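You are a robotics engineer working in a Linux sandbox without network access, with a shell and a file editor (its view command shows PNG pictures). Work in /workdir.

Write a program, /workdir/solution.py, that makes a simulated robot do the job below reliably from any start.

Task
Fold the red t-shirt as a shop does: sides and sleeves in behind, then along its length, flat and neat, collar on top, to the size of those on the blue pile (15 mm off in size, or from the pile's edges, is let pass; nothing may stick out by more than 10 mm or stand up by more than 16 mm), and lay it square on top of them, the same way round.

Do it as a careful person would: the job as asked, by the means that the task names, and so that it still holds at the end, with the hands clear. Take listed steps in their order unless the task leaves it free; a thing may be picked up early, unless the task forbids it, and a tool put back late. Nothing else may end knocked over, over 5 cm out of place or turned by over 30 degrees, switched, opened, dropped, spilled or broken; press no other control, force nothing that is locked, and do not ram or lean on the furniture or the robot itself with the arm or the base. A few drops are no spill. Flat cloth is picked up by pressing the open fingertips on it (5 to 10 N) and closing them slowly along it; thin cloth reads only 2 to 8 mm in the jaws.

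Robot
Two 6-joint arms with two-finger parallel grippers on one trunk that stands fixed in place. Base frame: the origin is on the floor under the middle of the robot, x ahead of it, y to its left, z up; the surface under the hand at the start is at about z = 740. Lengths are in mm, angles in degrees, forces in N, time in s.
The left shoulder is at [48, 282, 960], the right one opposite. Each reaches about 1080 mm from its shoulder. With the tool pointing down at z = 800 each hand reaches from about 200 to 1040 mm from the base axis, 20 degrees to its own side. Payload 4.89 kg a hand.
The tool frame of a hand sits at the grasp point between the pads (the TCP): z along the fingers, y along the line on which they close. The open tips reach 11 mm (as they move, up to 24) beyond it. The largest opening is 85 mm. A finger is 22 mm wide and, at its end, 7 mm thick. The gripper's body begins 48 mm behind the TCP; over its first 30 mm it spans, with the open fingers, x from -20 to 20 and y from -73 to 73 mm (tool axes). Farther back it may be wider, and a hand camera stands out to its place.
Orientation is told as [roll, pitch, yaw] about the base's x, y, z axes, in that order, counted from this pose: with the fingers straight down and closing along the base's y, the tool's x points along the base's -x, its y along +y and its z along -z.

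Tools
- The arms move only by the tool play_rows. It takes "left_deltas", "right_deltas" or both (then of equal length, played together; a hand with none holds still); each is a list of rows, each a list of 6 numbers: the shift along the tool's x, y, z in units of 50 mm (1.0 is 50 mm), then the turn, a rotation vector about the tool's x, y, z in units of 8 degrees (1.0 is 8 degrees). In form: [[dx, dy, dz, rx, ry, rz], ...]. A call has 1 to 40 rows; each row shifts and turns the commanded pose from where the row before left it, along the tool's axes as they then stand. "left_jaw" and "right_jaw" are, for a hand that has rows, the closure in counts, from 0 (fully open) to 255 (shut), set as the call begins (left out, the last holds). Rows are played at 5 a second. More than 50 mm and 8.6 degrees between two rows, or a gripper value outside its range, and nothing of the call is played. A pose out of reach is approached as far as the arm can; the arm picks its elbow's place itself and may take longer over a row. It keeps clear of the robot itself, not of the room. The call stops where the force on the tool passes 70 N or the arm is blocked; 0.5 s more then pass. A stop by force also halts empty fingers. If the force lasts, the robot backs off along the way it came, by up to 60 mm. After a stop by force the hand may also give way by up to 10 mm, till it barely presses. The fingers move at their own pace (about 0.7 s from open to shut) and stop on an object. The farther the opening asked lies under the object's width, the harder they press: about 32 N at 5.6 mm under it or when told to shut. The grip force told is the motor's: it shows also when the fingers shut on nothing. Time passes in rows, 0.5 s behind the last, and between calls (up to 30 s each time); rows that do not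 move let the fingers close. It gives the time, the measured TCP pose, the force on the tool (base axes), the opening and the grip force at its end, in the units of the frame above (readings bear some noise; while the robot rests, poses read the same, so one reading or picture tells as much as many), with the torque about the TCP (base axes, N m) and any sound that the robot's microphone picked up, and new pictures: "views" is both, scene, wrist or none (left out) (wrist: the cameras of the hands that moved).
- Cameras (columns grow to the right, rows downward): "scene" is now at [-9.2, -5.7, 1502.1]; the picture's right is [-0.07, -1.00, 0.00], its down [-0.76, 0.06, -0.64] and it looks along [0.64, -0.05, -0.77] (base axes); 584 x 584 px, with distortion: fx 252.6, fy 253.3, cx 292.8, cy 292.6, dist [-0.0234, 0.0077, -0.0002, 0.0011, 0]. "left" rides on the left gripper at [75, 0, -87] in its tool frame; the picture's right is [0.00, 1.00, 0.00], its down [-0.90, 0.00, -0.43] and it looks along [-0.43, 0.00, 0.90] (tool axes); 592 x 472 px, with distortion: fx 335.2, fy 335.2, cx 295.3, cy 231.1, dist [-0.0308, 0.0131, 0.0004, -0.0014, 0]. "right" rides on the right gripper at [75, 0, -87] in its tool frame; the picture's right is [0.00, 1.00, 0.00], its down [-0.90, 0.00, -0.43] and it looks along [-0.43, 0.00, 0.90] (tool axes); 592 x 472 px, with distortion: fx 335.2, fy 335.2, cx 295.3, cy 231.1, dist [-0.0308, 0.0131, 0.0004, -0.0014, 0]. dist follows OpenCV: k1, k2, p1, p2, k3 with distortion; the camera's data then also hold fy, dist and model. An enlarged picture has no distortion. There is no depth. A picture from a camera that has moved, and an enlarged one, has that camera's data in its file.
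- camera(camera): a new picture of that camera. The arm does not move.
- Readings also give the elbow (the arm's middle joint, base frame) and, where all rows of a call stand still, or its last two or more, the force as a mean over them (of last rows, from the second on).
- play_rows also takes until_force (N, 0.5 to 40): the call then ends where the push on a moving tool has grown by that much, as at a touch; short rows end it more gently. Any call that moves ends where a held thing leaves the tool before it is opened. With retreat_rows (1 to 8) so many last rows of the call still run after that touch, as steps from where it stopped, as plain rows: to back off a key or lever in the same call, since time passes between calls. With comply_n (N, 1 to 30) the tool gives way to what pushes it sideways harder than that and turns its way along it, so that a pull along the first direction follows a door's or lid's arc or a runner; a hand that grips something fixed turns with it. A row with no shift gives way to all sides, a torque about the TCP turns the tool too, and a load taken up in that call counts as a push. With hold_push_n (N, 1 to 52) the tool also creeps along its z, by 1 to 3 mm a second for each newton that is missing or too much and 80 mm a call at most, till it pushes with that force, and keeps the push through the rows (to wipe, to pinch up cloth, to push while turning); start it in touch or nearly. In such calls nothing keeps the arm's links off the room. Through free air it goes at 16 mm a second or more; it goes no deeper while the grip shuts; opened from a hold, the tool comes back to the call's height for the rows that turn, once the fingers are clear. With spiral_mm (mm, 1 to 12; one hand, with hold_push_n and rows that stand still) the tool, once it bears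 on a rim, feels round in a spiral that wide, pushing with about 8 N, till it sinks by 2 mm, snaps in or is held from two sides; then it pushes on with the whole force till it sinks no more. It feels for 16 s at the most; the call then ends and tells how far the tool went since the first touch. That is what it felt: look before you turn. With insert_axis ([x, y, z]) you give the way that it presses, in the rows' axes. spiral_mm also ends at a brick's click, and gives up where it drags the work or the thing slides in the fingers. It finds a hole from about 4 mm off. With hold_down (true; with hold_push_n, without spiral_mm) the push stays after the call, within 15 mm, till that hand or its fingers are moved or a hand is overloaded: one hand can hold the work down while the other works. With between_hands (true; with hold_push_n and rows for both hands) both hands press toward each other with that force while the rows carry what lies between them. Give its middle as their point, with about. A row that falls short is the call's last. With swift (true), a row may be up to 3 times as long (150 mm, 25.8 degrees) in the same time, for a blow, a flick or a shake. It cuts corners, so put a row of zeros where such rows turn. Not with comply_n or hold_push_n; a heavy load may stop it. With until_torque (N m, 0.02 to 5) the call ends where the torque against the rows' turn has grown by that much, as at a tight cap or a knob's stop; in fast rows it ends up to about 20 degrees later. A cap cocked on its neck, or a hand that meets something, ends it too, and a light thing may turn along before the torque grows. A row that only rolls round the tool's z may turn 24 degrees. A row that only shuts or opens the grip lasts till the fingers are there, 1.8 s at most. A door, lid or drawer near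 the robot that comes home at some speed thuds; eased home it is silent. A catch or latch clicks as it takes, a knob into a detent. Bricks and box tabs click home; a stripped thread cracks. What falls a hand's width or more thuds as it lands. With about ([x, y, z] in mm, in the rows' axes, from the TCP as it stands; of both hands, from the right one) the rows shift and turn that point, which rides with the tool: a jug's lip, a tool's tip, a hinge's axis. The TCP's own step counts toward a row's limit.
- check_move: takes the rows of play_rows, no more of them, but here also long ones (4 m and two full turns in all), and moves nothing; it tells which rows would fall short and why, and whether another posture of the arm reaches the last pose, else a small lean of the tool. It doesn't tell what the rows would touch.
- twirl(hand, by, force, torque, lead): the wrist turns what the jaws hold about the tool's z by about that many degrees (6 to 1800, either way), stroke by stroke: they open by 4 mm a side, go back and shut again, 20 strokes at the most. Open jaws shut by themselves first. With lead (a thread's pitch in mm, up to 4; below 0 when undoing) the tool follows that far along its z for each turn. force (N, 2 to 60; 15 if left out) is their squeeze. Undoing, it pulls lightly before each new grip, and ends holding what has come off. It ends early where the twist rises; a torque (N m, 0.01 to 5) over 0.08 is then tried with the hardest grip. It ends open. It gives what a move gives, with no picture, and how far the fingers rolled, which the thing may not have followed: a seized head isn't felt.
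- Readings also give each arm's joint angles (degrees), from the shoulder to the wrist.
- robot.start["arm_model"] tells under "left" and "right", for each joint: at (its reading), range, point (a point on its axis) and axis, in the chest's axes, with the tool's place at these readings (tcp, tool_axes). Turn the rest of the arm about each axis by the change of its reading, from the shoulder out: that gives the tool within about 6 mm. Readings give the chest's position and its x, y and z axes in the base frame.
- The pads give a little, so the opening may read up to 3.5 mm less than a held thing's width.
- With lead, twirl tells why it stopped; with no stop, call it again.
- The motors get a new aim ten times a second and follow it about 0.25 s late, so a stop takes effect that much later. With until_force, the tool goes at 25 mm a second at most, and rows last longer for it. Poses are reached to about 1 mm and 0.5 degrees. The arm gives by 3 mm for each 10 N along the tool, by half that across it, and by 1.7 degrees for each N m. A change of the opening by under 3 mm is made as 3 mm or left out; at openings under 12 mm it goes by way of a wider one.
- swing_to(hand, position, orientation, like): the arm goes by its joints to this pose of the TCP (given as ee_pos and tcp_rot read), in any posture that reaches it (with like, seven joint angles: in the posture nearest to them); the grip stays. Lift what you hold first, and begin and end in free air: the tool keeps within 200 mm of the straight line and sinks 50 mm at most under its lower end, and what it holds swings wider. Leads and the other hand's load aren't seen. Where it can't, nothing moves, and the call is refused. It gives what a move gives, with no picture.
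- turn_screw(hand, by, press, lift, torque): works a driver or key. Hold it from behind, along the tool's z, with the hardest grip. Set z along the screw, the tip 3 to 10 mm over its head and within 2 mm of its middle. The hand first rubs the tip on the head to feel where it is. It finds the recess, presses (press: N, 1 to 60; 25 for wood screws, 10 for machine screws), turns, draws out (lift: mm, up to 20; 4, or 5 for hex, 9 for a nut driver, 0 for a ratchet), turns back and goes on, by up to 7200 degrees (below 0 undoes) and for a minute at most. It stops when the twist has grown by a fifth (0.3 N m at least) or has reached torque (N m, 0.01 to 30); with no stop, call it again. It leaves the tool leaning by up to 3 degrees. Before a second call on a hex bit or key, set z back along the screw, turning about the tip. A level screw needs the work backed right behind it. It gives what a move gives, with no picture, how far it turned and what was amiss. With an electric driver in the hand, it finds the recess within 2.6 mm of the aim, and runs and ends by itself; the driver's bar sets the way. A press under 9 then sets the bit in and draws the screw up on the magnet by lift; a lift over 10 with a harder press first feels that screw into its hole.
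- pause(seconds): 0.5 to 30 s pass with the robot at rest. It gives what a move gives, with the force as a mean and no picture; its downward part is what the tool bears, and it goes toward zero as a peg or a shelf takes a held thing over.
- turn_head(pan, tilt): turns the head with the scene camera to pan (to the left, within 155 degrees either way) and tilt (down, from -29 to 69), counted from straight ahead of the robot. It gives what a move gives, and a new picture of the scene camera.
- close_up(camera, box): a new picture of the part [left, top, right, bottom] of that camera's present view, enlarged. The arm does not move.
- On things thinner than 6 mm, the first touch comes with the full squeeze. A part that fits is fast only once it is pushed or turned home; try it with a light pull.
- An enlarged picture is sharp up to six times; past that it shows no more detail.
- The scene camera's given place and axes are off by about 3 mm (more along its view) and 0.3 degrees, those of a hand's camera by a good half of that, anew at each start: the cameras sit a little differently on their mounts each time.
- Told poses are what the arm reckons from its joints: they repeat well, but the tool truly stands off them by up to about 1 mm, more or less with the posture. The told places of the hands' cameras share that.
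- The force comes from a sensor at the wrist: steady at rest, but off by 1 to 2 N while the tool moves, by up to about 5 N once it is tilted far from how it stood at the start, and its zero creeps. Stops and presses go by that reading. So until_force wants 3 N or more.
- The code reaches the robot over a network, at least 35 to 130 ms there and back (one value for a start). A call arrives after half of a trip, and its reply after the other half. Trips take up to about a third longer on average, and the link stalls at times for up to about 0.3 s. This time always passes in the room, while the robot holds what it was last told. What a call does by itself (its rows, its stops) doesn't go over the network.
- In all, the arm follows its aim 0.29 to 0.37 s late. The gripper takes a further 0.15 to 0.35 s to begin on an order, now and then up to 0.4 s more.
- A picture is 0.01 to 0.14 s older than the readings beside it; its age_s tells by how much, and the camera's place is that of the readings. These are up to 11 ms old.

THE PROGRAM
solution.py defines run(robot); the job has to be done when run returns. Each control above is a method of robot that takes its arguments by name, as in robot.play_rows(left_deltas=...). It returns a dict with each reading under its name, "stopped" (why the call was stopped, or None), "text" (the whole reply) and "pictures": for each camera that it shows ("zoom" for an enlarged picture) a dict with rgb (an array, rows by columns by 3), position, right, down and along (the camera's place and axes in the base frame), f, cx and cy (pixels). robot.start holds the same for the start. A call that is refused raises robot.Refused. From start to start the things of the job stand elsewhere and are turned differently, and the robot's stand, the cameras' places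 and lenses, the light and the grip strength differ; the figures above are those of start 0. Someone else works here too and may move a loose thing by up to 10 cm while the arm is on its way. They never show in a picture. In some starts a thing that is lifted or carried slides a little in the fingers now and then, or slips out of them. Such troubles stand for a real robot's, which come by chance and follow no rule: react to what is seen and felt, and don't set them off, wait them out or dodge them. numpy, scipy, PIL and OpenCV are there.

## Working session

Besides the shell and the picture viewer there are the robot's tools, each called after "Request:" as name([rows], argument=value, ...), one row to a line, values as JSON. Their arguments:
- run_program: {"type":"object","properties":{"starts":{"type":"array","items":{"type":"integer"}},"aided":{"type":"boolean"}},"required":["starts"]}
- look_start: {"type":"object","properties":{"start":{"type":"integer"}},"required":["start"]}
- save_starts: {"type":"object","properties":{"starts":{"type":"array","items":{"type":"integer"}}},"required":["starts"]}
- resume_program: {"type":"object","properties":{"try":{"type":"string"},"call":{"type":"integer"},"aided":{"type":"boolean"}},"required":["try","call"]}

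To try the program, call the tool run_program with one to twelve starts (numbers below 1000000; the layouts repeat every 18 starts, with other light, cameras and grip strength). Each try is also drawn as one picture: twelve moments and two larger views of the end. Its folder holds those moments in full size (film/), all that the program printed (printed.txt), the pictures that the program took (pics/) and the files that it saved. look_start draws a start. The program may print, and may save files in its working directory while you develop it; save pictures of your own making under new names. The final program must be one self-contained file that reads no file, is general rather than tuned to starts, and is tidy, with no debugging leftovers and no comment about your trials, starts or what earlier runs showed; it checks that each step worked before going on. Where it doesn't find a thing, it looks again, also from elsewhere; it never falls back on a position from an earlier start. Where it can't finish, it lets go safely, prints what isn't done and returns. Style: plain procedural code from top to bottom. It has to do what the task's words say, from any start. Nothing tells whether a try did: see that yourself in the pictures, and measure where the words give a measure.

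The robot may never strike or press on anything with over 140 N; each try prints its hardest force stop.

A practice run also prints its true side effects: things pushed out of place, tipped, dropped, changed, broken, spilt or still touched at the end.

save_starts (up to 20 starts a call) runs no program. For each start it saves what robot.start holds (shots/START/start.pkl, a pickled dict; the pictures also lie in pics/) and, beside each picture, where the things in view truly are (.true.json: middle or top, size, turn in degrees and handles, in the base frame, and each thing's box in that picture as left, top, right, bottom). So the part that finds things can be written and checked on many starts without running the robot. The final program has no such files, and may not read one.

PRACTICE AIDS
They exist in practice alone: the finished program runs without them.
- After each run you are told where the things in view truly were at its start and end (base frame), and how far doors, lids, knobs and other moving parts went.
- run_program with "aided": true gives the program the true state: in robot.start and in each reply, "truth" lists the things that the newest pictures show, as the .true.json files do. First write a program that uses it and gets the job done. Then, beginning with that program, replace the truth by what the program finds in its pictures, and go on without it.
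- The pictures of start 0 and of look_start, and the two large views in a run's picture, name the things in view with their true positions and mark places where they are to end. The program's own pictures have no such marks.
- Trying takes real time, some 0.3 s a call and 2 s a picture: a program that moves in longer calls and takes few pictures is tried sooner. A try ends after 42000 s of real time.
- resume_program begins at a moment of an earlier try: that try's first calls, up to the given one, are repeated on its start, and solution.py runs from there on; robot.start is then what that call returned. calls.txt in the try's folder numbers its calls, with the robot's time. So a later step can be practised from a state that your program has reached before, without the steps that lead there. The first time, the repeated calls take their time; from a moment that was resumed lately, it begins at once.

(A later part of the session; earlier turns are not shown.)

View /workdir/dev/m1.png

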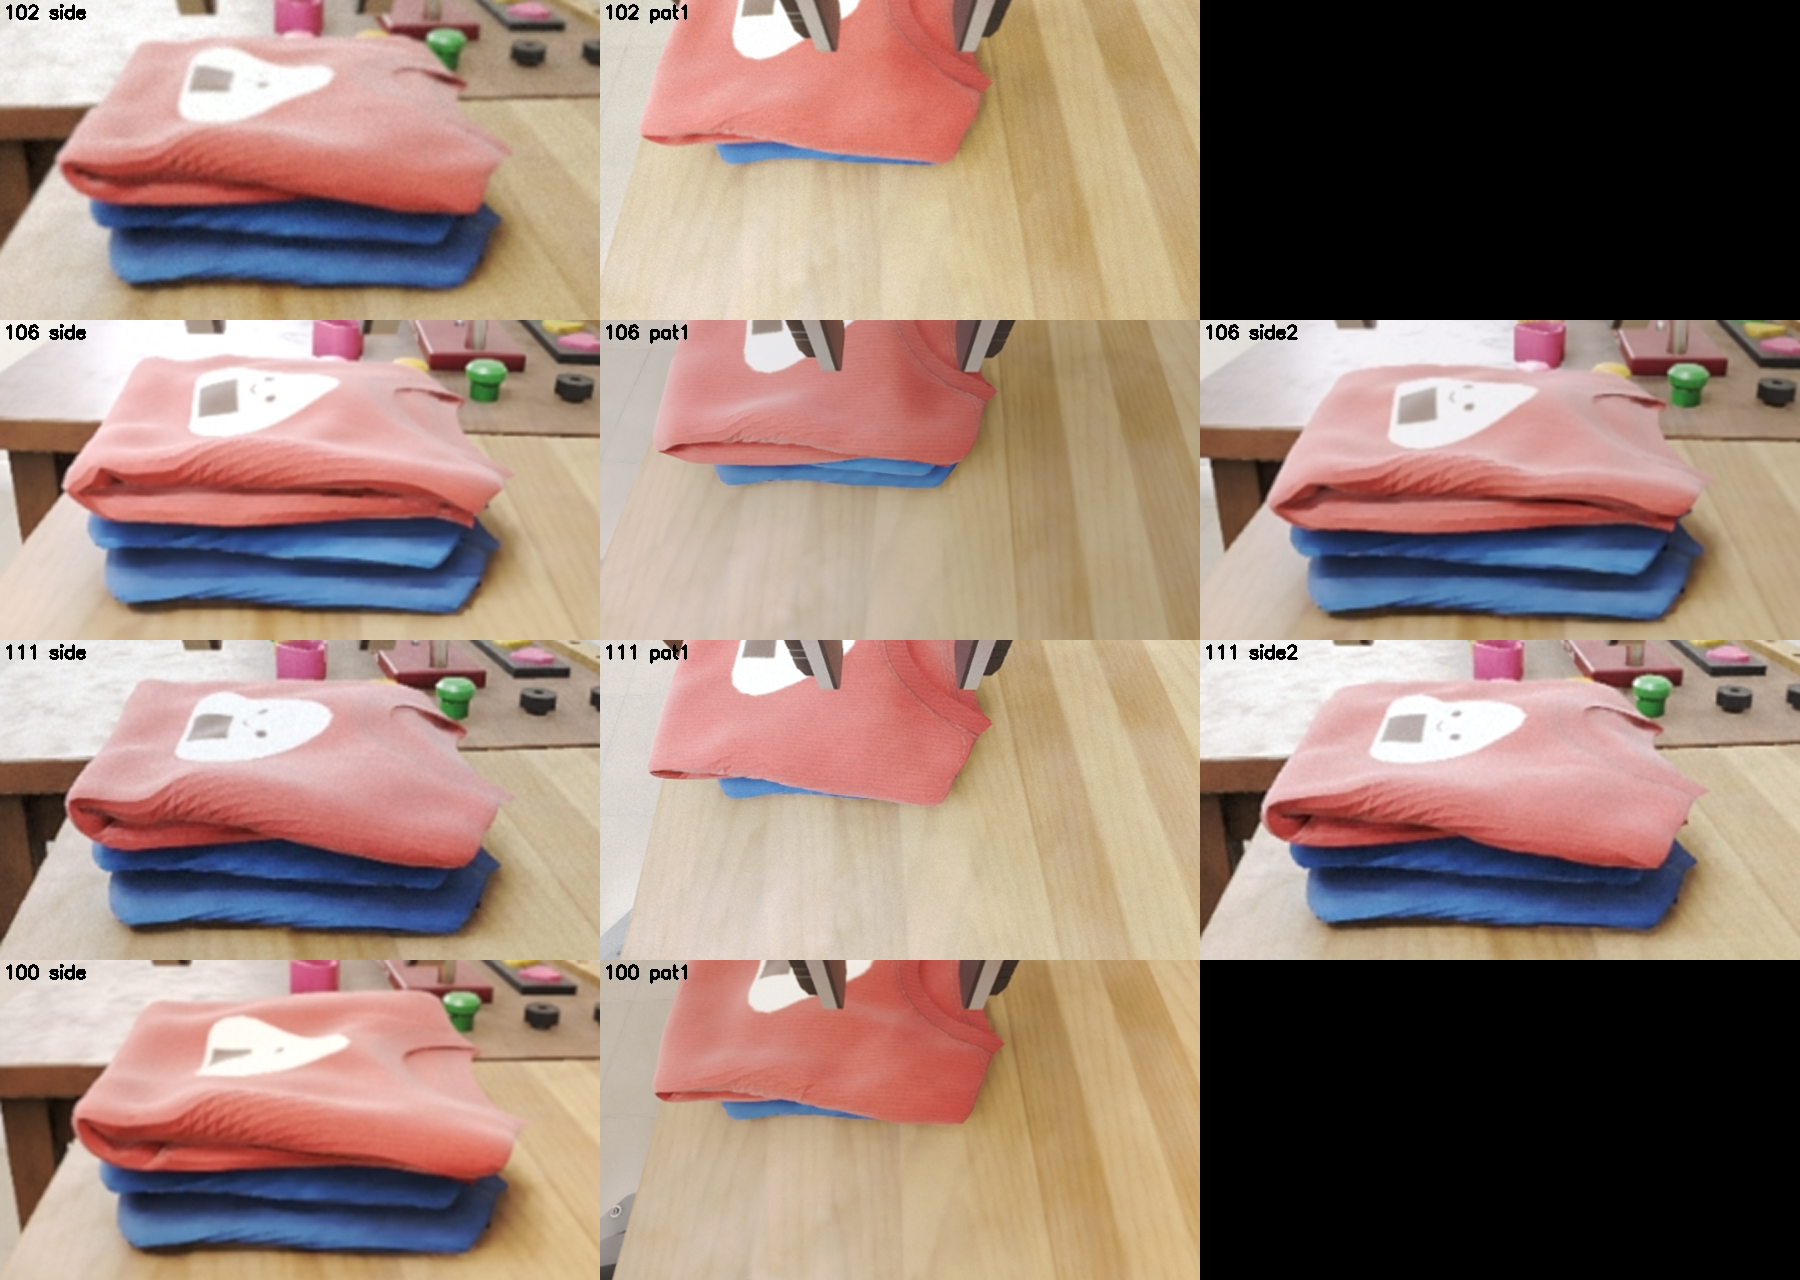

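```bash
cd /workdir; ls; ls dev; cat dev/main.py
```

```text
__pycache__
dev
pics
runs
shots
solution.py
start0
col.py
cols.npz
crop.py
e1.py
e2.py
e3.py
e4.py
ev.py
fake.py
final_top.py
h0.png
h3.png
h9.png
k1.py
k2.py
k3.py
kin.py
lib.py
link.py
m0.png
m1.png
main.py
mk.py
mont.py
prof.py
see.py
strip_top.py
t.png
t1.py
t10.py
t11.py
t2.png
t2.py
t3.py
t4.py
t5.py
t6.py
t7.py
t8.py
t9.py
tab4.py
util.py
v6.py
wrap.py
zs.py
"""Fold the red t-shirt as a shop does and lay it square on the blue pile.

Both hands pinch the shirt on its left fold line and lift it, so that the left side falls in
behind. They trail the right side onto the table and lay the body over it, which leaves a strip,
face up, with both sides behind. They pinch the strip across its middle and lift it, so that the
halves hang back to back, and trail it onto the pile with the collar half on top.

Lengths are in mm and angles in degrees. A heading points from a shirt's hem to its collar.
"""
from collections import namedtuple

import cv2
import numpy as np
from scipy import ndimage
from scipy.spatial import cKDTree
from scipy.spatial.transform import Rotation
from scipy.stats import theilslopes

HANDS = ('left', 'right')
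UP = np.array([0.0, 0.0, 1.0])
TABLE = 740.0
FINGER_TIP = 24.0                       # the shut tips lie this far beyond the TCP
HAND_CAMERA = np.array([75.0, 0.0, -87.0])
HAND_WIDTH = 120.0                      # hands closer together than this have to lean apart
CLEAR_ROWS = 250                        # rows of a hand's picture that its fingers leave free
EMPTY_JAWS = 1.5                        # a smaller opening holds no cloth
ALL_LAYERS = 5.3                        # a smaller opening has missed the side under the strip
WORK_HEADING = 65.0                     # the strip lies across the robot, in reach of both hands
WORK_SHIFT = np.array([-47.0, 72.0, 0])  # and this far from the shirt's middle, clear of the pile
PILE_RIM = (7.0, 11.0)                  # what its rounded edges take off a pile's length and width
TOLERANCE = 15.0
ATTEMPTS = 3

EXTRA_DRAG = 40
ARC = ((0, 166), (35, 150), (105, 90), (155, 30), (176, 11))
INSET = 25
TOE_IN = 15
SPAN = 62
WIPE = False
FOLD_BACK = 13
LAST = -3


def TRAIL(hang):
    return ((100 + EXTRA_DRAG, hang - 30), (-110 + EXTRA_DRAG, 95)) + (((-110, 92),) if EXTRA_DRAG else ())


Box = namedtuple('Box', 'centre heading length width points height', defaults=[0])
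reading = {}                            # the robot's latest reply


class Trouble(Exception):
    """A step did not work."""


# ---------------------------------------------------------------- geometry

def frame(heading):
    """The level unit vectors along a heading and to the left of it."""
    c, s = np.cos(np.radians(heading)), np.sin(np.radians(heading))
    return np.array([c, s, 0.0]), np.array([-s, c, 0.0])


def in_frame(points, origin, heading):
    """How far points lie along a heading and to the left of it, counted from origin."""
    along, left = frame(heading)
    return (points - origin) @ along, (points - origin) @ left


def tool_axes(roll, pitch, yaw):
    return Rotation.from_euler('xyz', [roll, pitch, yaw], degrees=True).as_matrix() @ np.diag([-1, 1, -1])


def tip_pose(tip, yaw, *leans):
    """The pose that has the finger tips at tip. Each lean is (toward where, by what angle)."""
    axes = tool_axes(0, 0, yaw)
    for toward, angle in leans:
        axes = Rotation.from_rotvec(np.cross(UP, toward) * np.radians(angle)).as_matrix() @ axes
    return tip - FINGER_TIP * axes[:, 2], axes


def view_pose(spot, height):
    """The pose in which the free part of a hand's picture looks straight down on spot."""
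    axes = tip_pose(spot, 0, (frame(0)[0], 8))[1]
    return spot + UP * height - axes @ HAND_CAMERA, axes


def in_line(middle, heading, gap, lean=0):
    """Poses of both hands on a lengthwise line, closing across it; the left is at the collar."""
    along, left = frame(heading)
    return [tip_pose(middle + side * along * gap / 2, heading, (left, lean)) for side in (1, -1)]


def abreast(middle, heading, gap, lean=0, toe_in=0):
    """Poses of both hands on a crosswise line, closing across it, with their cameras outward."""
    along, left = frame(heading)
    toe_in += np.degrees(np.arcsin(max(HAND_WIDTH - gap, 0) / 248))
    return [tip_pose(middle + side * left * gap / 2, heading - 90 * side, (side * left, toe_in), (-along, lean))
            for side in (1, -1)]


# ---------------------------------------------------------------- seeing

def ground(picture, pixels, z):
    """The points at height z that these pixels show."""
    lens = np.array([[picture['f'], 0, picture['cx']], [0, picture.get('fy', picture['f']), picture['cy']], [0, 0, 1]])
    bend = np.asarray(picture.get('dist', np.zeros(5)), float)
    flat = cv2.undistortPoints(np.asarray(pixels, float).reshape(-1, 1, 2), lens, bend)[:, 0]
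    rays = picture['along'] + np.outer(flat[:, 0], picture['right']) + np.outer(flat[:, 1], picture['down'])
    return picture['position'] + rays * (z - picture['position'][2]) / np.minimum(rays[:, 2:], -1e-3)


def tint(rgb, colour):
    """How red or blue each pixel is, whatever its brightness."""
    red, green, blue = np.log(cv2.GaussianBlur(rgb.astype(np.float32), (0, 0), 1) + 8).transpose(2, 0, 1)
    if colour == 'red':
        return red + blue - 2 * green - 2 * np.maximum(blue - red - 0.2, 0)
    return (blue - red) * 0.6


def main_patch(mask, within):
    """The connected part of a mask that covers most of within, with its holes filled."""
    labels = ndimage.label(ndimage.binary_opening(mask, np.ones((3, 3))))[0]
    return ndimage.binary_fill_holes(labels == 1 + np.bincount(labels[within], minlength=2)[1:].argmax())


def grown(mask, pixels):
    return cv2.dilate(mask.astype(np.uint8), np.ones((2 * pixels + 1,) * 2, np.uint8)) > 0


def outline(picture, colour, z, clear):
    """Points at height z on the edge of the largest red or blue patch in a picture's clear part."""
    index = tint(picture['rgb'], colour)
    if not clear.any():
        return np.zeros((0, 3))
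    level = 0.17 if colour == 'red' else np.percentile(index[clear], [50, 98]) @ [0.3, 0.7]
    patch = main_patch(clear & (index > level), clear)
    for _ in range(2):
        around = clear & grown(patch, 14) & ~grown(patch, 4)
        if around.any():
            level = 0.45 * np.median(index[patch]) + 0.55 * np.median(index[around])
            patch = main_patch(clear & (index > level), patch)
    rim = patch & grown(~patch, 1) & ~grown(~clear, 3)
    return ground(picture, np.argwhere(rim)[:, ::-1], z) if rim.any() else np.zeros((0, 3))


def hand_outline(colour, z, hands=HANDS):
    """The outline in the latest pictures of these hands, short of their fingers."""
    parts = []
    for hand in hands:
        picture = reading['pictures'][hand]
        clear = np.zeros(picture['rgb'].shape[:2], bool)
        clear[1:CLEAR_ROWS, 1:-1] = True
        parts.append(outline(picture, colour, z, clear))
    return np.vstack(parts)


def mirror_heading(points):
    """The heading, within a quarter turn of straight ahead, about which an outline is symmetric."""
    tree, errors = cKDTree(points), {}
    for heading in range(-60, 61, 2):
        left = frame(heading)[1]
        across = points @ left
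        across -= (across.min() + across.max()) / 2
        errors[heading] = tree.query(points - 2 * np.outer(across, left))[0].mean()
    return min(errors, key=errors.get)


def fit_box(points, heading, straight):
    """Measure an outline whose sides run straight between these two fractions of its length."""
    if len(points) < 50:
        return None
    for _ in range(3):
        along, left = frame(heading)
        u, v = points @ along, points @ left
        near, far = np.percentile(u, 1), u.max()
        part = (u - near) / (far - near)
        band = (part > straight[0]) & (part < straight[1])
        if band.sum() < 20:
            return None
        low, high = np.percentile(v[band], [2, 98])
        sides = [band & (v > high - (high - low) / 5), band & (v < low + (high - low) / 5)]
        if min(np.ptp(u[side]) for side in sides) < 30:
            return None
        slopes = [theilslopes(v[side][::2], u[side][::2])[0] for side in sides]
        edges = [np.median(v[side] - np.mean(slopes) * (u[side] - (near + far) / 2)) for side in sides]
        centre = along * (near + far) / 2 + left * np.mean(edges) + UP * TABLE
        heading += np.degrees(np.arctan(np.mean(slopes)))
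    return Box(centre, heading, far - near, edges[0] - edges[1], points)


def scene_box(colour, near=None):
    """The red shirt or the blue pile in the latest scene picture, or None. near narrows the search."""
    picture = reading['pictures']['scene']
    size = picture['rgb'].shape[:2]
    z = TABLE + (2 if colour == 'red' else 25)
    x, y, _ = ground(picture, np.argwhere(np.ones(size))[:, ::-1], z).T
    clear = (x > 290) & (x < 1050) & (y > -600) & (y < 520)
    if near:
        clear &= np.hypot(x - near.centre[0], y - near.centre[1]) < near.length + 70
    points = outline(picture, colour, z, clear.reshape(size))
    if len(points) < 50:
        return None
    if colour == 'red':
        box = fit_box(points, mirror_heading(points), (0.05, 0.5))
        return box if box and box.width > 220 and 1.15 < box.length / box.width < 1.6 else None
    box = fit_box(points, near.heading if near else 0, (0.15, 0.75))
    return box if box and 140 < box.width < 250 and 0.95 < box.length / box.width < 1.35 else None


def same_size(box, other, slack):
    return bool(box) and abs(box.length - other.length) < slack and abs(box.width - other.width) < slack


def same_place(box, other, slack):
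    """Whether no corner of the two boxes differs by more than about slack."""
    turn = np.radians(abs(box.heading - other.heading)) * box.length / 2
    return max(np.linalg.norm(box.centre - other.centre), turn) < slack


def lies_still(cloth):
    """Whether the hands' latest pictures show the cloth's edge where it was measured."""
    points = hand_outline('red', cloth.points[0, 2])
    return len(points) > 50 and np.median(cKDTree(cloth.points).query(points)[0]) < 6


# ---------------------------------------------------------------- moving

def hand_pose(hand):
    return np.array(reading[hand + '_ee_pos']), tool_axes(*reading[hand + '_tcp_rot'])


def shifted(poses, shift):
    return [(place + shift, axes) for place, axes in poses]


def play(robot, rows, opening=None, **options):
    """Play a list of rows for each hand, with the jaws set to an opening if one is given."""
    for hand, deltas in zip(HANDS, rows):
        options[hand + '_deltas'] = deltas
        if opening is not None:
            options[hand + '_jaw'] = round(255 * (1 - opening / 85))
    reading.update(robot.play_rows(**options))
    if reading['stopped'] and 'until_force' not in options:
        raise Trouble(f"a move was stopped ({reading['stopped']})")


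def hold(robot, count, **options):
    play(robot, [[[0.0] * 6] * count] * 2, **options)


def move(robot, path, step=49, **options):
    """Move both hands through a list of pose pairs, in rows of step mm and 8 degrees at most."""
    poses, rows = [hand_pose(hand) for hand in HANDS], [[], []]
    for goals in path:
        shifts = [goal[0] - pose[0] for pose, goal in zip(poses, goals)]
        turns = [Rotation.from_matrix(pose[1].T @ goal[1]).as_rotvec() for pose, goal in zip(poses, goals)]
        count = int(max(np.linalg.norm(shifts, axis=1).max() / step, np.degrees(np.linalg.norm(turns, axis=1).max()) / 8)) + 1
        for deltas, pose, shift, turn in zip(rows, poses, shifts, turns):
            for row in range(count):
                axes = pose[1] @ Rotation.from_rotvec(turn * row / count).as_matrix()
                deltas.append((np.r_[axes.T @ shift / 50, np.degrees(turn) / 8] / count).tolist())
        poses = goals
    for first in range(0, len(rows[0]), 40):
        play(robot, [deltas[first:first + 40] for deltas in rows], **options)
        if reading['stopped']:
            return
    for hand, (place, _) in zip(HANDS, poses):
        if np.linalg.norm(hand_pose(hand)[0] - place) > 15:
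            raise Trouble(f'the {hand} hand fell short of its goal')


def move_aside(robot):
    """Take both hands up and out of the head's view of the table."""
    apart = [(np.array([place[0], place[1] + side * 60, max(place[2], TABLE + 230)]), axes)
             for side, (place, axes) in zip((1, -1), map(hand_pose, HANDS))]
    move(robot, [apart, [tip_pose(np.array([640, side * 380, TABLE + 300]), 0) for side in (1, -1)]])


def holding(least=EMPTY_JAWS):
    return all(least < reading[hand + '_opening'] < 20 for hand in HANDS)


def carry(robot, path, step, **options):
    """Move the pinched cloth and make sure that both hands still have it."""
    move(robot, path, step, **options)
    if not holding():
        raise Trouble('the shirt slipped out of a hand')


def pinch(robot, cloth, poses, span, least):
    """Pinch the cloth at poses on the table and lift it a little, unless it has moved or is missed."""
    move(robot, [shifted(poses, UP * 90), shifted(poses, UP * 45)], opening=span, views='wrist')
    if not lies_still(cloth):
        return False
    move(robot, [shifted(poses, UP * 4)])
    hold(robot, 4, hold_push_n=7)
    hold(robot, 2, opening=0, hold_push_n=7)
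    if holding(least):
        move(robot, [shifted(poses, UP * 55)], 30, opening=0)
        if holding():
            return True
        move(robot, [shifted(poses, UP * 5)], 30)
    hold(robot, 1, opening=span)
    move(robot, [shifted(poses, UP * 90)])
    return False


def let_go(robot):
    """Set down whatever the hands hold, open them and take them clear."""
    try:
        poses = [hand_pose(hand) for hand in HANDS]
        if any(EMPTY_JAWS < reading[hand + '_opening'] < 15 for hand in HANDS):
            drop = min(place[2] for place, _ in poses) - TABLE - 50
            move(robot, [shifted(poses, -UP * max(drop, 0))], until_force=6)
        hold(robot, 2, opening=40)
        move(robot, [shifted(map(hand_pose, HANDS), UP * 100)])
    except (Trouble, robot.Refused) as trouble:
        print('The hands could not be taken clear:', trouble)


# ---------------------------------------------------------------- the job

def find(robot, colour):
    """Find the red shirt or the blue pile roughly, if need be with the hands aside and the head turned."""
    reading.update(robot.camera(camera='scene'))
    box = scene_box(colour)
    for pan in (0, -25, 25):
        if box is None:
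            move_aside(robot)
            reading.update(robot.turn_head(pan=pan, tilt=52))
            box = scene_box(colour)
    if box is None:
        raise Trouble(f'no {"spread red shirt" if colour == "red" else "blue pile"} is to be seen')
    return box


def measure_pile(robot):
    """Feel the pile's height and measure it from above. Also returns how the head's camera saw it."""
    for _ in range(ATTEMPTS):
        seen = find(robot, 'blue')
        move(robot, [[hand_pose('left'), tip_pose(seen.centre + UP * 110, 0)]], opening=34)
        move(robot, [[hand_pose('left'), tip_pose(seen.centre + UP * 8, 0)]], 4, until_force=3)
        height = reading['right_ee_pos'][2] - FINGER_TIP - TABLE if reading['stopped'] else 0
        path = [tip_pose(seen.centre + UP * 110, 0), view_pose(seen.centre, height + 380)]
        move(robot, [[hand_pose('left'), pose] for pose in path], views='both')
        pile = fit_box(hand_outline('blue', TABLE + height - 9, ['right']), seen.heading, (0.25, 0.8))
        if height and same_size(pile, seen, 25) and same_place(pile, seen, 20):
            return pile._replace(length=pile.length + PILE_RIM[0], width=pile.width + PILE_RIM[1], height=height), seen
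        move_aside(robot)
    raise Trouble('the pile could not be measured')


def measure_shirt(robot, rough, attempt):
    """Measure the spread shirt with a hand over each half, from another side at each attempt."""
    along, left = frame(rough.heading)
    middle = rough.centre + left * (45 - 40 * attempt) + UP * 165
    poses = [tip_pose(middle + along * (rough.length / 2 - 55) + left * 25, rough.heading, (-along, 10)),
             tip_pose(middle - along * (rough.length / 2 - 36) - left * 25, rough.heading)]
    move(robot, [[poses[0], hand_pose('right')], poses], opening=34, views='wrist')
    return fit_box(hand_outline('red', TABLE + 3), rough.heading, (0.02, 0.5))


def pick_up_shirt(robot, rough, half):
    """Pinch the shirt at shoulder and hem, half to the left of its middle. Returns it and both places."""
    for attempt in range(ATTEMPTS):
        shirt = measure_shirt(robot, rough, attempt)
        if same_size(shirt, rough, 22) and same_place(shirt, rough, 30):
            along, left = frame(shirt.heading)
            u, v = in_frame(shirt.points, shirt.centre, shirt.heading)
            shoulder, hem = u[abs(v - half) < 4].max(initial=0) - 20, 17 - shirt.length / 2
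            grip = shirt.centre + along * (shoulder + hem) / 2 + left * half
            if shoulder > 0 and pinch(robot, shirt, in_line(grip, shirt.heading, shoulder - hem), 34, EMPTY_JAWS):
                return shirt, shoulder, hem
        move_aside(robot)
        rough = find(robot, 'red')
    raise Trouble('the shirt could not be picked up')


def fold_sides(robot, rough, width):
    """Fold both sides and sleeves in behind. Returns where the strip of this width should now lie."""
    half = width / 2 + 1
    shirt, shoulder, hem = pick_up_shirt(robot, rough, half)
    gap = shoulder - hem + 3
    along, left = frame(shirt.heading)
    grip = shirt.centre + along * (shoulder + hem) / 2 + left * half
    hang = half + abs(in_frame(shirt.points, shirt.centre, shirt.heading)[1]).max() - 3

    # Lift till the left side hangs behind the body, and turn to the work place.
    along, left = frame(WORK_HEADING)
    spot = shirt.centre + WORK_SHIFT
    base = spot + along * (shoulder + hem) / 2 - left * half
    start = base + left * (170 + EXTRA_DRAG)
    carry(robot, [in_line(grip + (start - grip) * part + UP * hang * rise, shirt.heading + (WORK_HEADING - shirt.heading) * part, gap)
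                  for part, rise in ((0.1, 0.37), (0.25, 0.57), (0.45, 0.75), (0.7, 0.91), (1, 1))], 45)

    # Trail the right sleeve and side flat onto the table and see where the side's edge lies.
    carry(robot, [in_line(base + left * across + UP * height, WORK_HEADING, gap) for across, height in TRAIL(hang)], 30, views='wrist')
    u, v = in_frame(hand_outline('red', TABLE + 3, ['right']), base, WORK_HEADING)
    edge = v[(u > -gap / 2 - 5) & (v > -40)]
    if len(edge) < 10:
        raise Trouble("the shirt's right side did not come to lie on the table")
    fold = np.percentile(edge, 85) - (shirt.width / 2 - half) - FOLD_BACK

    # Swing the body over that side, round the fold, and lay it down with the left side under it.
    scale = half / 91
    arc = ((-50, 140, 0),) + tuple((a, h, l) for (a, h), l in zip(ARC, (0, 0, 17, 35, 35)))
    path = [in_line(base + left * (fold + across * scale) + UP * height * scale, WORK_HEADING, gap, lean) for across, height, lean in arc]
    carry(robot, path, 27)
    hold(robot, 1, opening=20)
    move(robot, [shifted(path[-1], left * 35 + UP * 50)])
    return Box(spot + left * (fold + 7), WORK_HEADING, shirt.length, width, None)


def measure_strip(robot, rough):
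    """Measure the strip with a hand over each end, looking again where it isn't as expected."""
    for attempt in range(ATTEMPTS):
        along, left = frame(rough.heading)
        middle = rough.centre + UP * (170 + 30 * attempt) - left * 25 * attempt
        move(robot, [[tip_pose(middle + along * part * rough.length, rough.heading) for part in (0.35, -0.26)]], views='wrist')
        strip = fit_box(hand_outline('red', TABLE + 6), rough.heading, (0.05, 0.8))
        if same_size(strip, rough, TOLERANCE + 5):
            return strip
        if strip:
            rough = rough._replace(centre=strip.centre, heading=strip.heading)
    raise Trouble('the sides did not fold in to the width of the pile')


def pick_up_strip(robot, rough, length):
    """Pinch the strip through all layers near both edges, this far from its collar. Returns middle, heading, gap."""
    for attempt in range(ATTEMPTS):
        strip = rough = measure_strip(robot, rough)
        along, left = frame(strip.heading)
        middle, gap = strip.centre + along * (strip.length / 2 - length), strip.width - 2 * INSET
        turning = [tip_pose(strip.centre + side * (along + left) * 90 + UP * 150, strip.heading - 90 * side) for side in (1, -1)]
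        move(robot, [turning])
        if pinch(robot, strip, abreast(middle, strip.heading, gap), SPAN + 4 * attempt, ALL_LAYERS):
            return middle, strip.heading, gap
        move(robot, [turning])
    raise Trouble('the strip could not be picked up with all its layers')


def follow_pile(robot, pile, seen):
    """The pile as it stands now, judged by how the head's camera sees it now and saw it before."""
    for _ in range(ATTEMPTS):
        reading.update(robot.camera(camera='scene'))
        now = scene_box('blue', seen)
        if same_size(now, seen, 14):
            if same_place(now, seen, 5):
                return pile
            return pile._replace(centre=pile.centre + now.centre - seen.centre, heading=pile.heading + now.heading - seen.heading)
        carry(robot, [shifted(map(hand_pose, HANDS), np.array([0, 90, 15]))], 35)
    raise Trouble('the pile is no longer to be seen')


def beyond(pile):
    """Where the fingers are when the halves hang just over the pile's collar end."""
    return pile.centre + frame(pile.heading)[0] * (pile.length / 2 + 22) + UP * (pile.height + pile.length + 6 - SPAN / 2)


def fold_onto_pile(robot, strip, pile, seen):
    """Fold the strip along its length and lay it on the pile. Returns the pile as it stands."""
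    middle, heading, gap = pick_up_strip(robot, strip, max(pile.length + 6, strip.length / 2 + 7))

    # Toed-in fingers keep the hanging halves from flaring. They come to the pile from its left.
    start, end = middle + UP * (pile.length + 11), beyond(pile) + frame(pile.heading)[1] * 190
    path = [abreast(start + (end - start) * part, heading + (pile.heading - heading) * part, gap, 25 * part, TOE_IN)
            for part in np.linspace(0, 1, 10)]
    carry(robot, path + [abreast(beyond(pile), pile.heading, gap, 25, TOE_IN)], 35)
    pile = follow_pile(robot, pile, seen)

    # Trail both halves onto the pile from its collar end, so that the collar half comes on top.
    along = frame(pile.heading)[0]
    near_edge = pile.centre - along * pile.length / 2 + UP * pile.height
    last = SPAN / 2 + LAST
    trail = ((pile.length + 11, pile.length - 14 - SPAN / 2, 25, 1), (pile.length - 39, pile.length - 39 - SPAN / 2, 25, 1),
             (pile.length * 0.42, pile.length * 0.4, 22, 0.7), (last + 12, 32, 20, 0.2), (last, 16, 20, 0))
    path = [abreast(near_edge + along * ahead + UP * height, pile.heading, gap, lean, TOE_IN * toe) for ahead, height, lean, toe in trail]
    carry(robot, [abreast(beyond(pile), pile.heading, gap, 25, TOE_IN)] + path, 25)
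    hold(robot, 1, opening=26)
    if WIPE:
        move(robot, [abreast(near_edge + along * a + UP * 25, pile.heading, gap, l) for a, l in ((last - 3, 20), (-15, 8))], 15)
    move(robot, [abreast(near_edge + along * (-15 if WIPE else last - 15) + UP * 65, pile.heading, gap, 8 if WIPE else 18),
                 abreast(near_edge + along * 60 + UP * 150, pile.heading, gap)], 45)
    return pile


def inspect(robot, pile):
    """Take the hands clear, look at the shirt from above and check its edges against the pile's."""
    left_hand, right_hand = map(hand_pose, HANDS)
    path = [shifted([left_hand], np.array([0, 130, 30])) + shifted([right_hand], UP * 60),
            shifted([left_hand], np.array([0, 330, 50])) + [view_pose(pile.centre, pile.height + 380)]]
    move(robot, path, views='wrist')
    u, v = in_frame(hand_outline('red', TABLE + pile.height + 15, ['right']), pile.centre, pile.heading)
    if len(u) < 50:
        raise Trouble('the shirt is not to be seen on the pile')
    over = np.array([u.max(), -u.min(), v.max(), -v.min()]) - np.repeat([pile.length, pile.width], 2) / 2
    size = f'{np.ptp(u):.0f} x {np.ptp(v):.0f} mm on a pile of {pile.length:.0f} x {pile.width:.0f} mm'
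    if max(abs(over).max(), abs(over[:2].sum()), abs(over[2:].sum())) > TOLERANCE:
        raise Trouble(f'the shirt lies {size}, with an edge {abs(over).max():.0f} mm off')
    print(f'Done: the shirt lies folded, {size}, its edges within {abs(over).max():.0f} mm.')


def run(robot):
    reading.update(robot.start)
    try:
        shirt = find(robot, 'red')
        pile, seen = measure_pile(robot)
        strip = fold_sides(robot, shirt, pile.width)
        pile = fold_onto_pile(robot, strip, pile, seen)
        inspect(robot, pile)
    except (Trouble, robot.Refused) as trouble:
        let_go(robot)
        print('Not done: the shirt does not lie folded square on the pile, as', trouble)
```

```bash
cd /workdir; cat dev/wrap.py; echo ------; cat dev/v6.py; echo ------; cat dev/mk.py; echo -----
```

```text
# ---------------- dev layer
import json, sys, time
def log(*a):
    with open('log.txt', 'a') as f: print(*a, file=f)
class Proxy:
    def __init__(s, robot):
        s.robot, s.start, s.Refused, s.count, s.t0, s.tag = robot, robot.start, robot.Refused, {}, time.time(), None
    def __getattr__(s, name):
        def call(**k):
            r = getattr(s.robot, name)(**k)
            f = sys._getframe(1)
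            while f.f_code.co_name in ('play', 'move', 'carry', 'hold'): f = f.f_back
            tag = s.tag or f.f_code.co_name.replace('_', '')
            if r.get('pictures') and not s.tag:
                s.count[tag] = s.count.get(tag, 0) + 1; tag += str(s.count[tag])
            if type(s.robot).__name__ != 'Fake':
                for c, p in (r.get('pictures') or {}).items():
                    cv2.imwrite('my_%s_%s.png' % (tag, c), p['rgb'][..., ::-1])
                    json.dump({a: (b.tolist() if hasattr(b, 'tolist') else b) for a, b in p.items() if a != 'rgb'}, open('my_%s_%s.json' % (tag, c), 'w'))
                if r.get('pictures'):
                    for t in r.get('truth') or []:
                        if 'shirt' in t['name']: log('TRUTH', tag, json.dumps({a: b for a, b in t.items() if a != 'box'}))
            if 'left_ee_pos' in r:
                log('%-14s t=%.1f real=%.0f stop=%s' % (tag, r['time'], time.time() - s.t0, r.get('stopped')), ' | '.join(
                    '%s %s %s F%s o%.1f' % (h[0], r[h + '_ee_pos'], r[h + '_tcp_rot'], r[h + '_force'], r[h + '_opening']) for h in HANDS))
            else: log(tag, 'keys', sorted(r))
            return r
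        return call
def brief(x):
    if isinstance(x, Box): return 'Box(%.1f %.1f h%.1f L%.1f W%.1f H%.1f)' % (*x.centre[:2], x.heading, x.length, x.width, x.height)
    if isinstance(x, tuple): return ' '.join(map(brief, x))
    return str(np.round(x, 1)) if isinstance(x, (float, np.ndarray)) else str(x)
LASTOF = {}
def traced(name):
    f = globals()[name]
    def g(*a, **k):
        r = f(*a, **k); LASTOF[name] = r; log('RESULT', name, brief(r)); return r
    globals()[name] = g
for _n in ('scene_box', 'measure_pile', 'measure_shirt', 'pick_up_shirt', 'lies_still', 'pinch', 'fold_sides', 'measure_strip', 'pick_up_strip', 'follow_pile'): traced(_n)
_run = run
------
ARCS = dict(A=((0,158),(30,135),(100,75),(150,25),(172,11)), B=((0,166),(35,150),(105,90),(155,30),(176,11)),
            C=((0,166),(55,152),(115,112),(158,50),(176,11)), D=((0,174),(30,150),(100,85),(155,28),(176,11)))
VAR = {100: (40,'B',25,15,1), 101: (40,'C',25,15,0), 102: (40,'D',25,12,1), 103: (0,'B',18,15,1), 104: (0,'C',25,18,1), 105: (0,'D',18,18,0),
       106: (40,'A',25,24,1), 107: (40,'B',18,12,0), 108: (40,'C',18,24,1), 109: (40,'D',25,18,0), 110: (0,'B',25,12,0), 111: (40,'B',25,18,1)}
def side_view(robot, pile, tag):
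    A, B = frame(pile.heading); P = pile.centre + UP * pile.height
    R = tip_pose(P, pile.heading - 90, (B, 45))[1]
    robot.tag = tag
    move(robot, [[(P + B * 330 + UP * 150 - R @ HAND_CAMERA, R), view_pose(pile.centre, pile.height + 380)]], views='wrist')
    robot.tag = None
def run(robot):
    global EXTRA_DRAG, ARC, INSET, TOE_IN, WIPE
    sid = IDS[tuple(robot.start['left_ee_pos'])]
    EXTRA_DRAG, arc, INSET, TOE_IN, WIPE = VAR.get(sid, VAR[100]); ARC = ARCS[arc]
    log('variant', sid, VAR.get(sid))
    robot = Proxy(robot)
    _run(robot)
    if 'inspect' not in robot.count: return
    pile = LASTOF['follow_pile']; A, B = frame(pile.heading); P = pile.centre + UP * pile.height
    side_view(robot, pile, 'side')
    a, b = abreast(P - A * 40 + UP * 150, pile.heading, 136)
    move(robot, [[(a[0] + B * 150, a[1]), b], [a, b]], opening=44)
    for k, at in enumerate((-62, 45)):
        lean = 15 if at < 0 else 0
        move(robot, [abreast(P + A * at + UP * h, pile.heading, 136, 0) for h in (60, 10)])
        robot.tag = 'press%d' % k
        hold(robot, 3, hold_push_n=10)
        robot.tag = 'pat%d' % k
        move(robot, [abreast(P + A * at + UP * 90, pile.heading, 136)], views='wrist')
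    robot.tag = None
    move(robot, [abreast(P - A * 40 + UP * 150, pile.heading, 136)])
    inspect(robot, pile)
    side_view(robot, pile, 'side2')
------
import pickle,sys,glob,os
ids={}
for f in glob.glob('/workdir/shots/*/start.pkl'):
    s=pickle.load(open(f,'rb')); ids[tuple(s['left_ee_pos'])]=int(f.split('/')[-2])
src=''.join(open('/workdir/dev/'+f).read()+'\n' for f in sys.argv[1:])
open('/workdir/solution.py','w').write('IDS = %r\n'%ids+src)
-----
```

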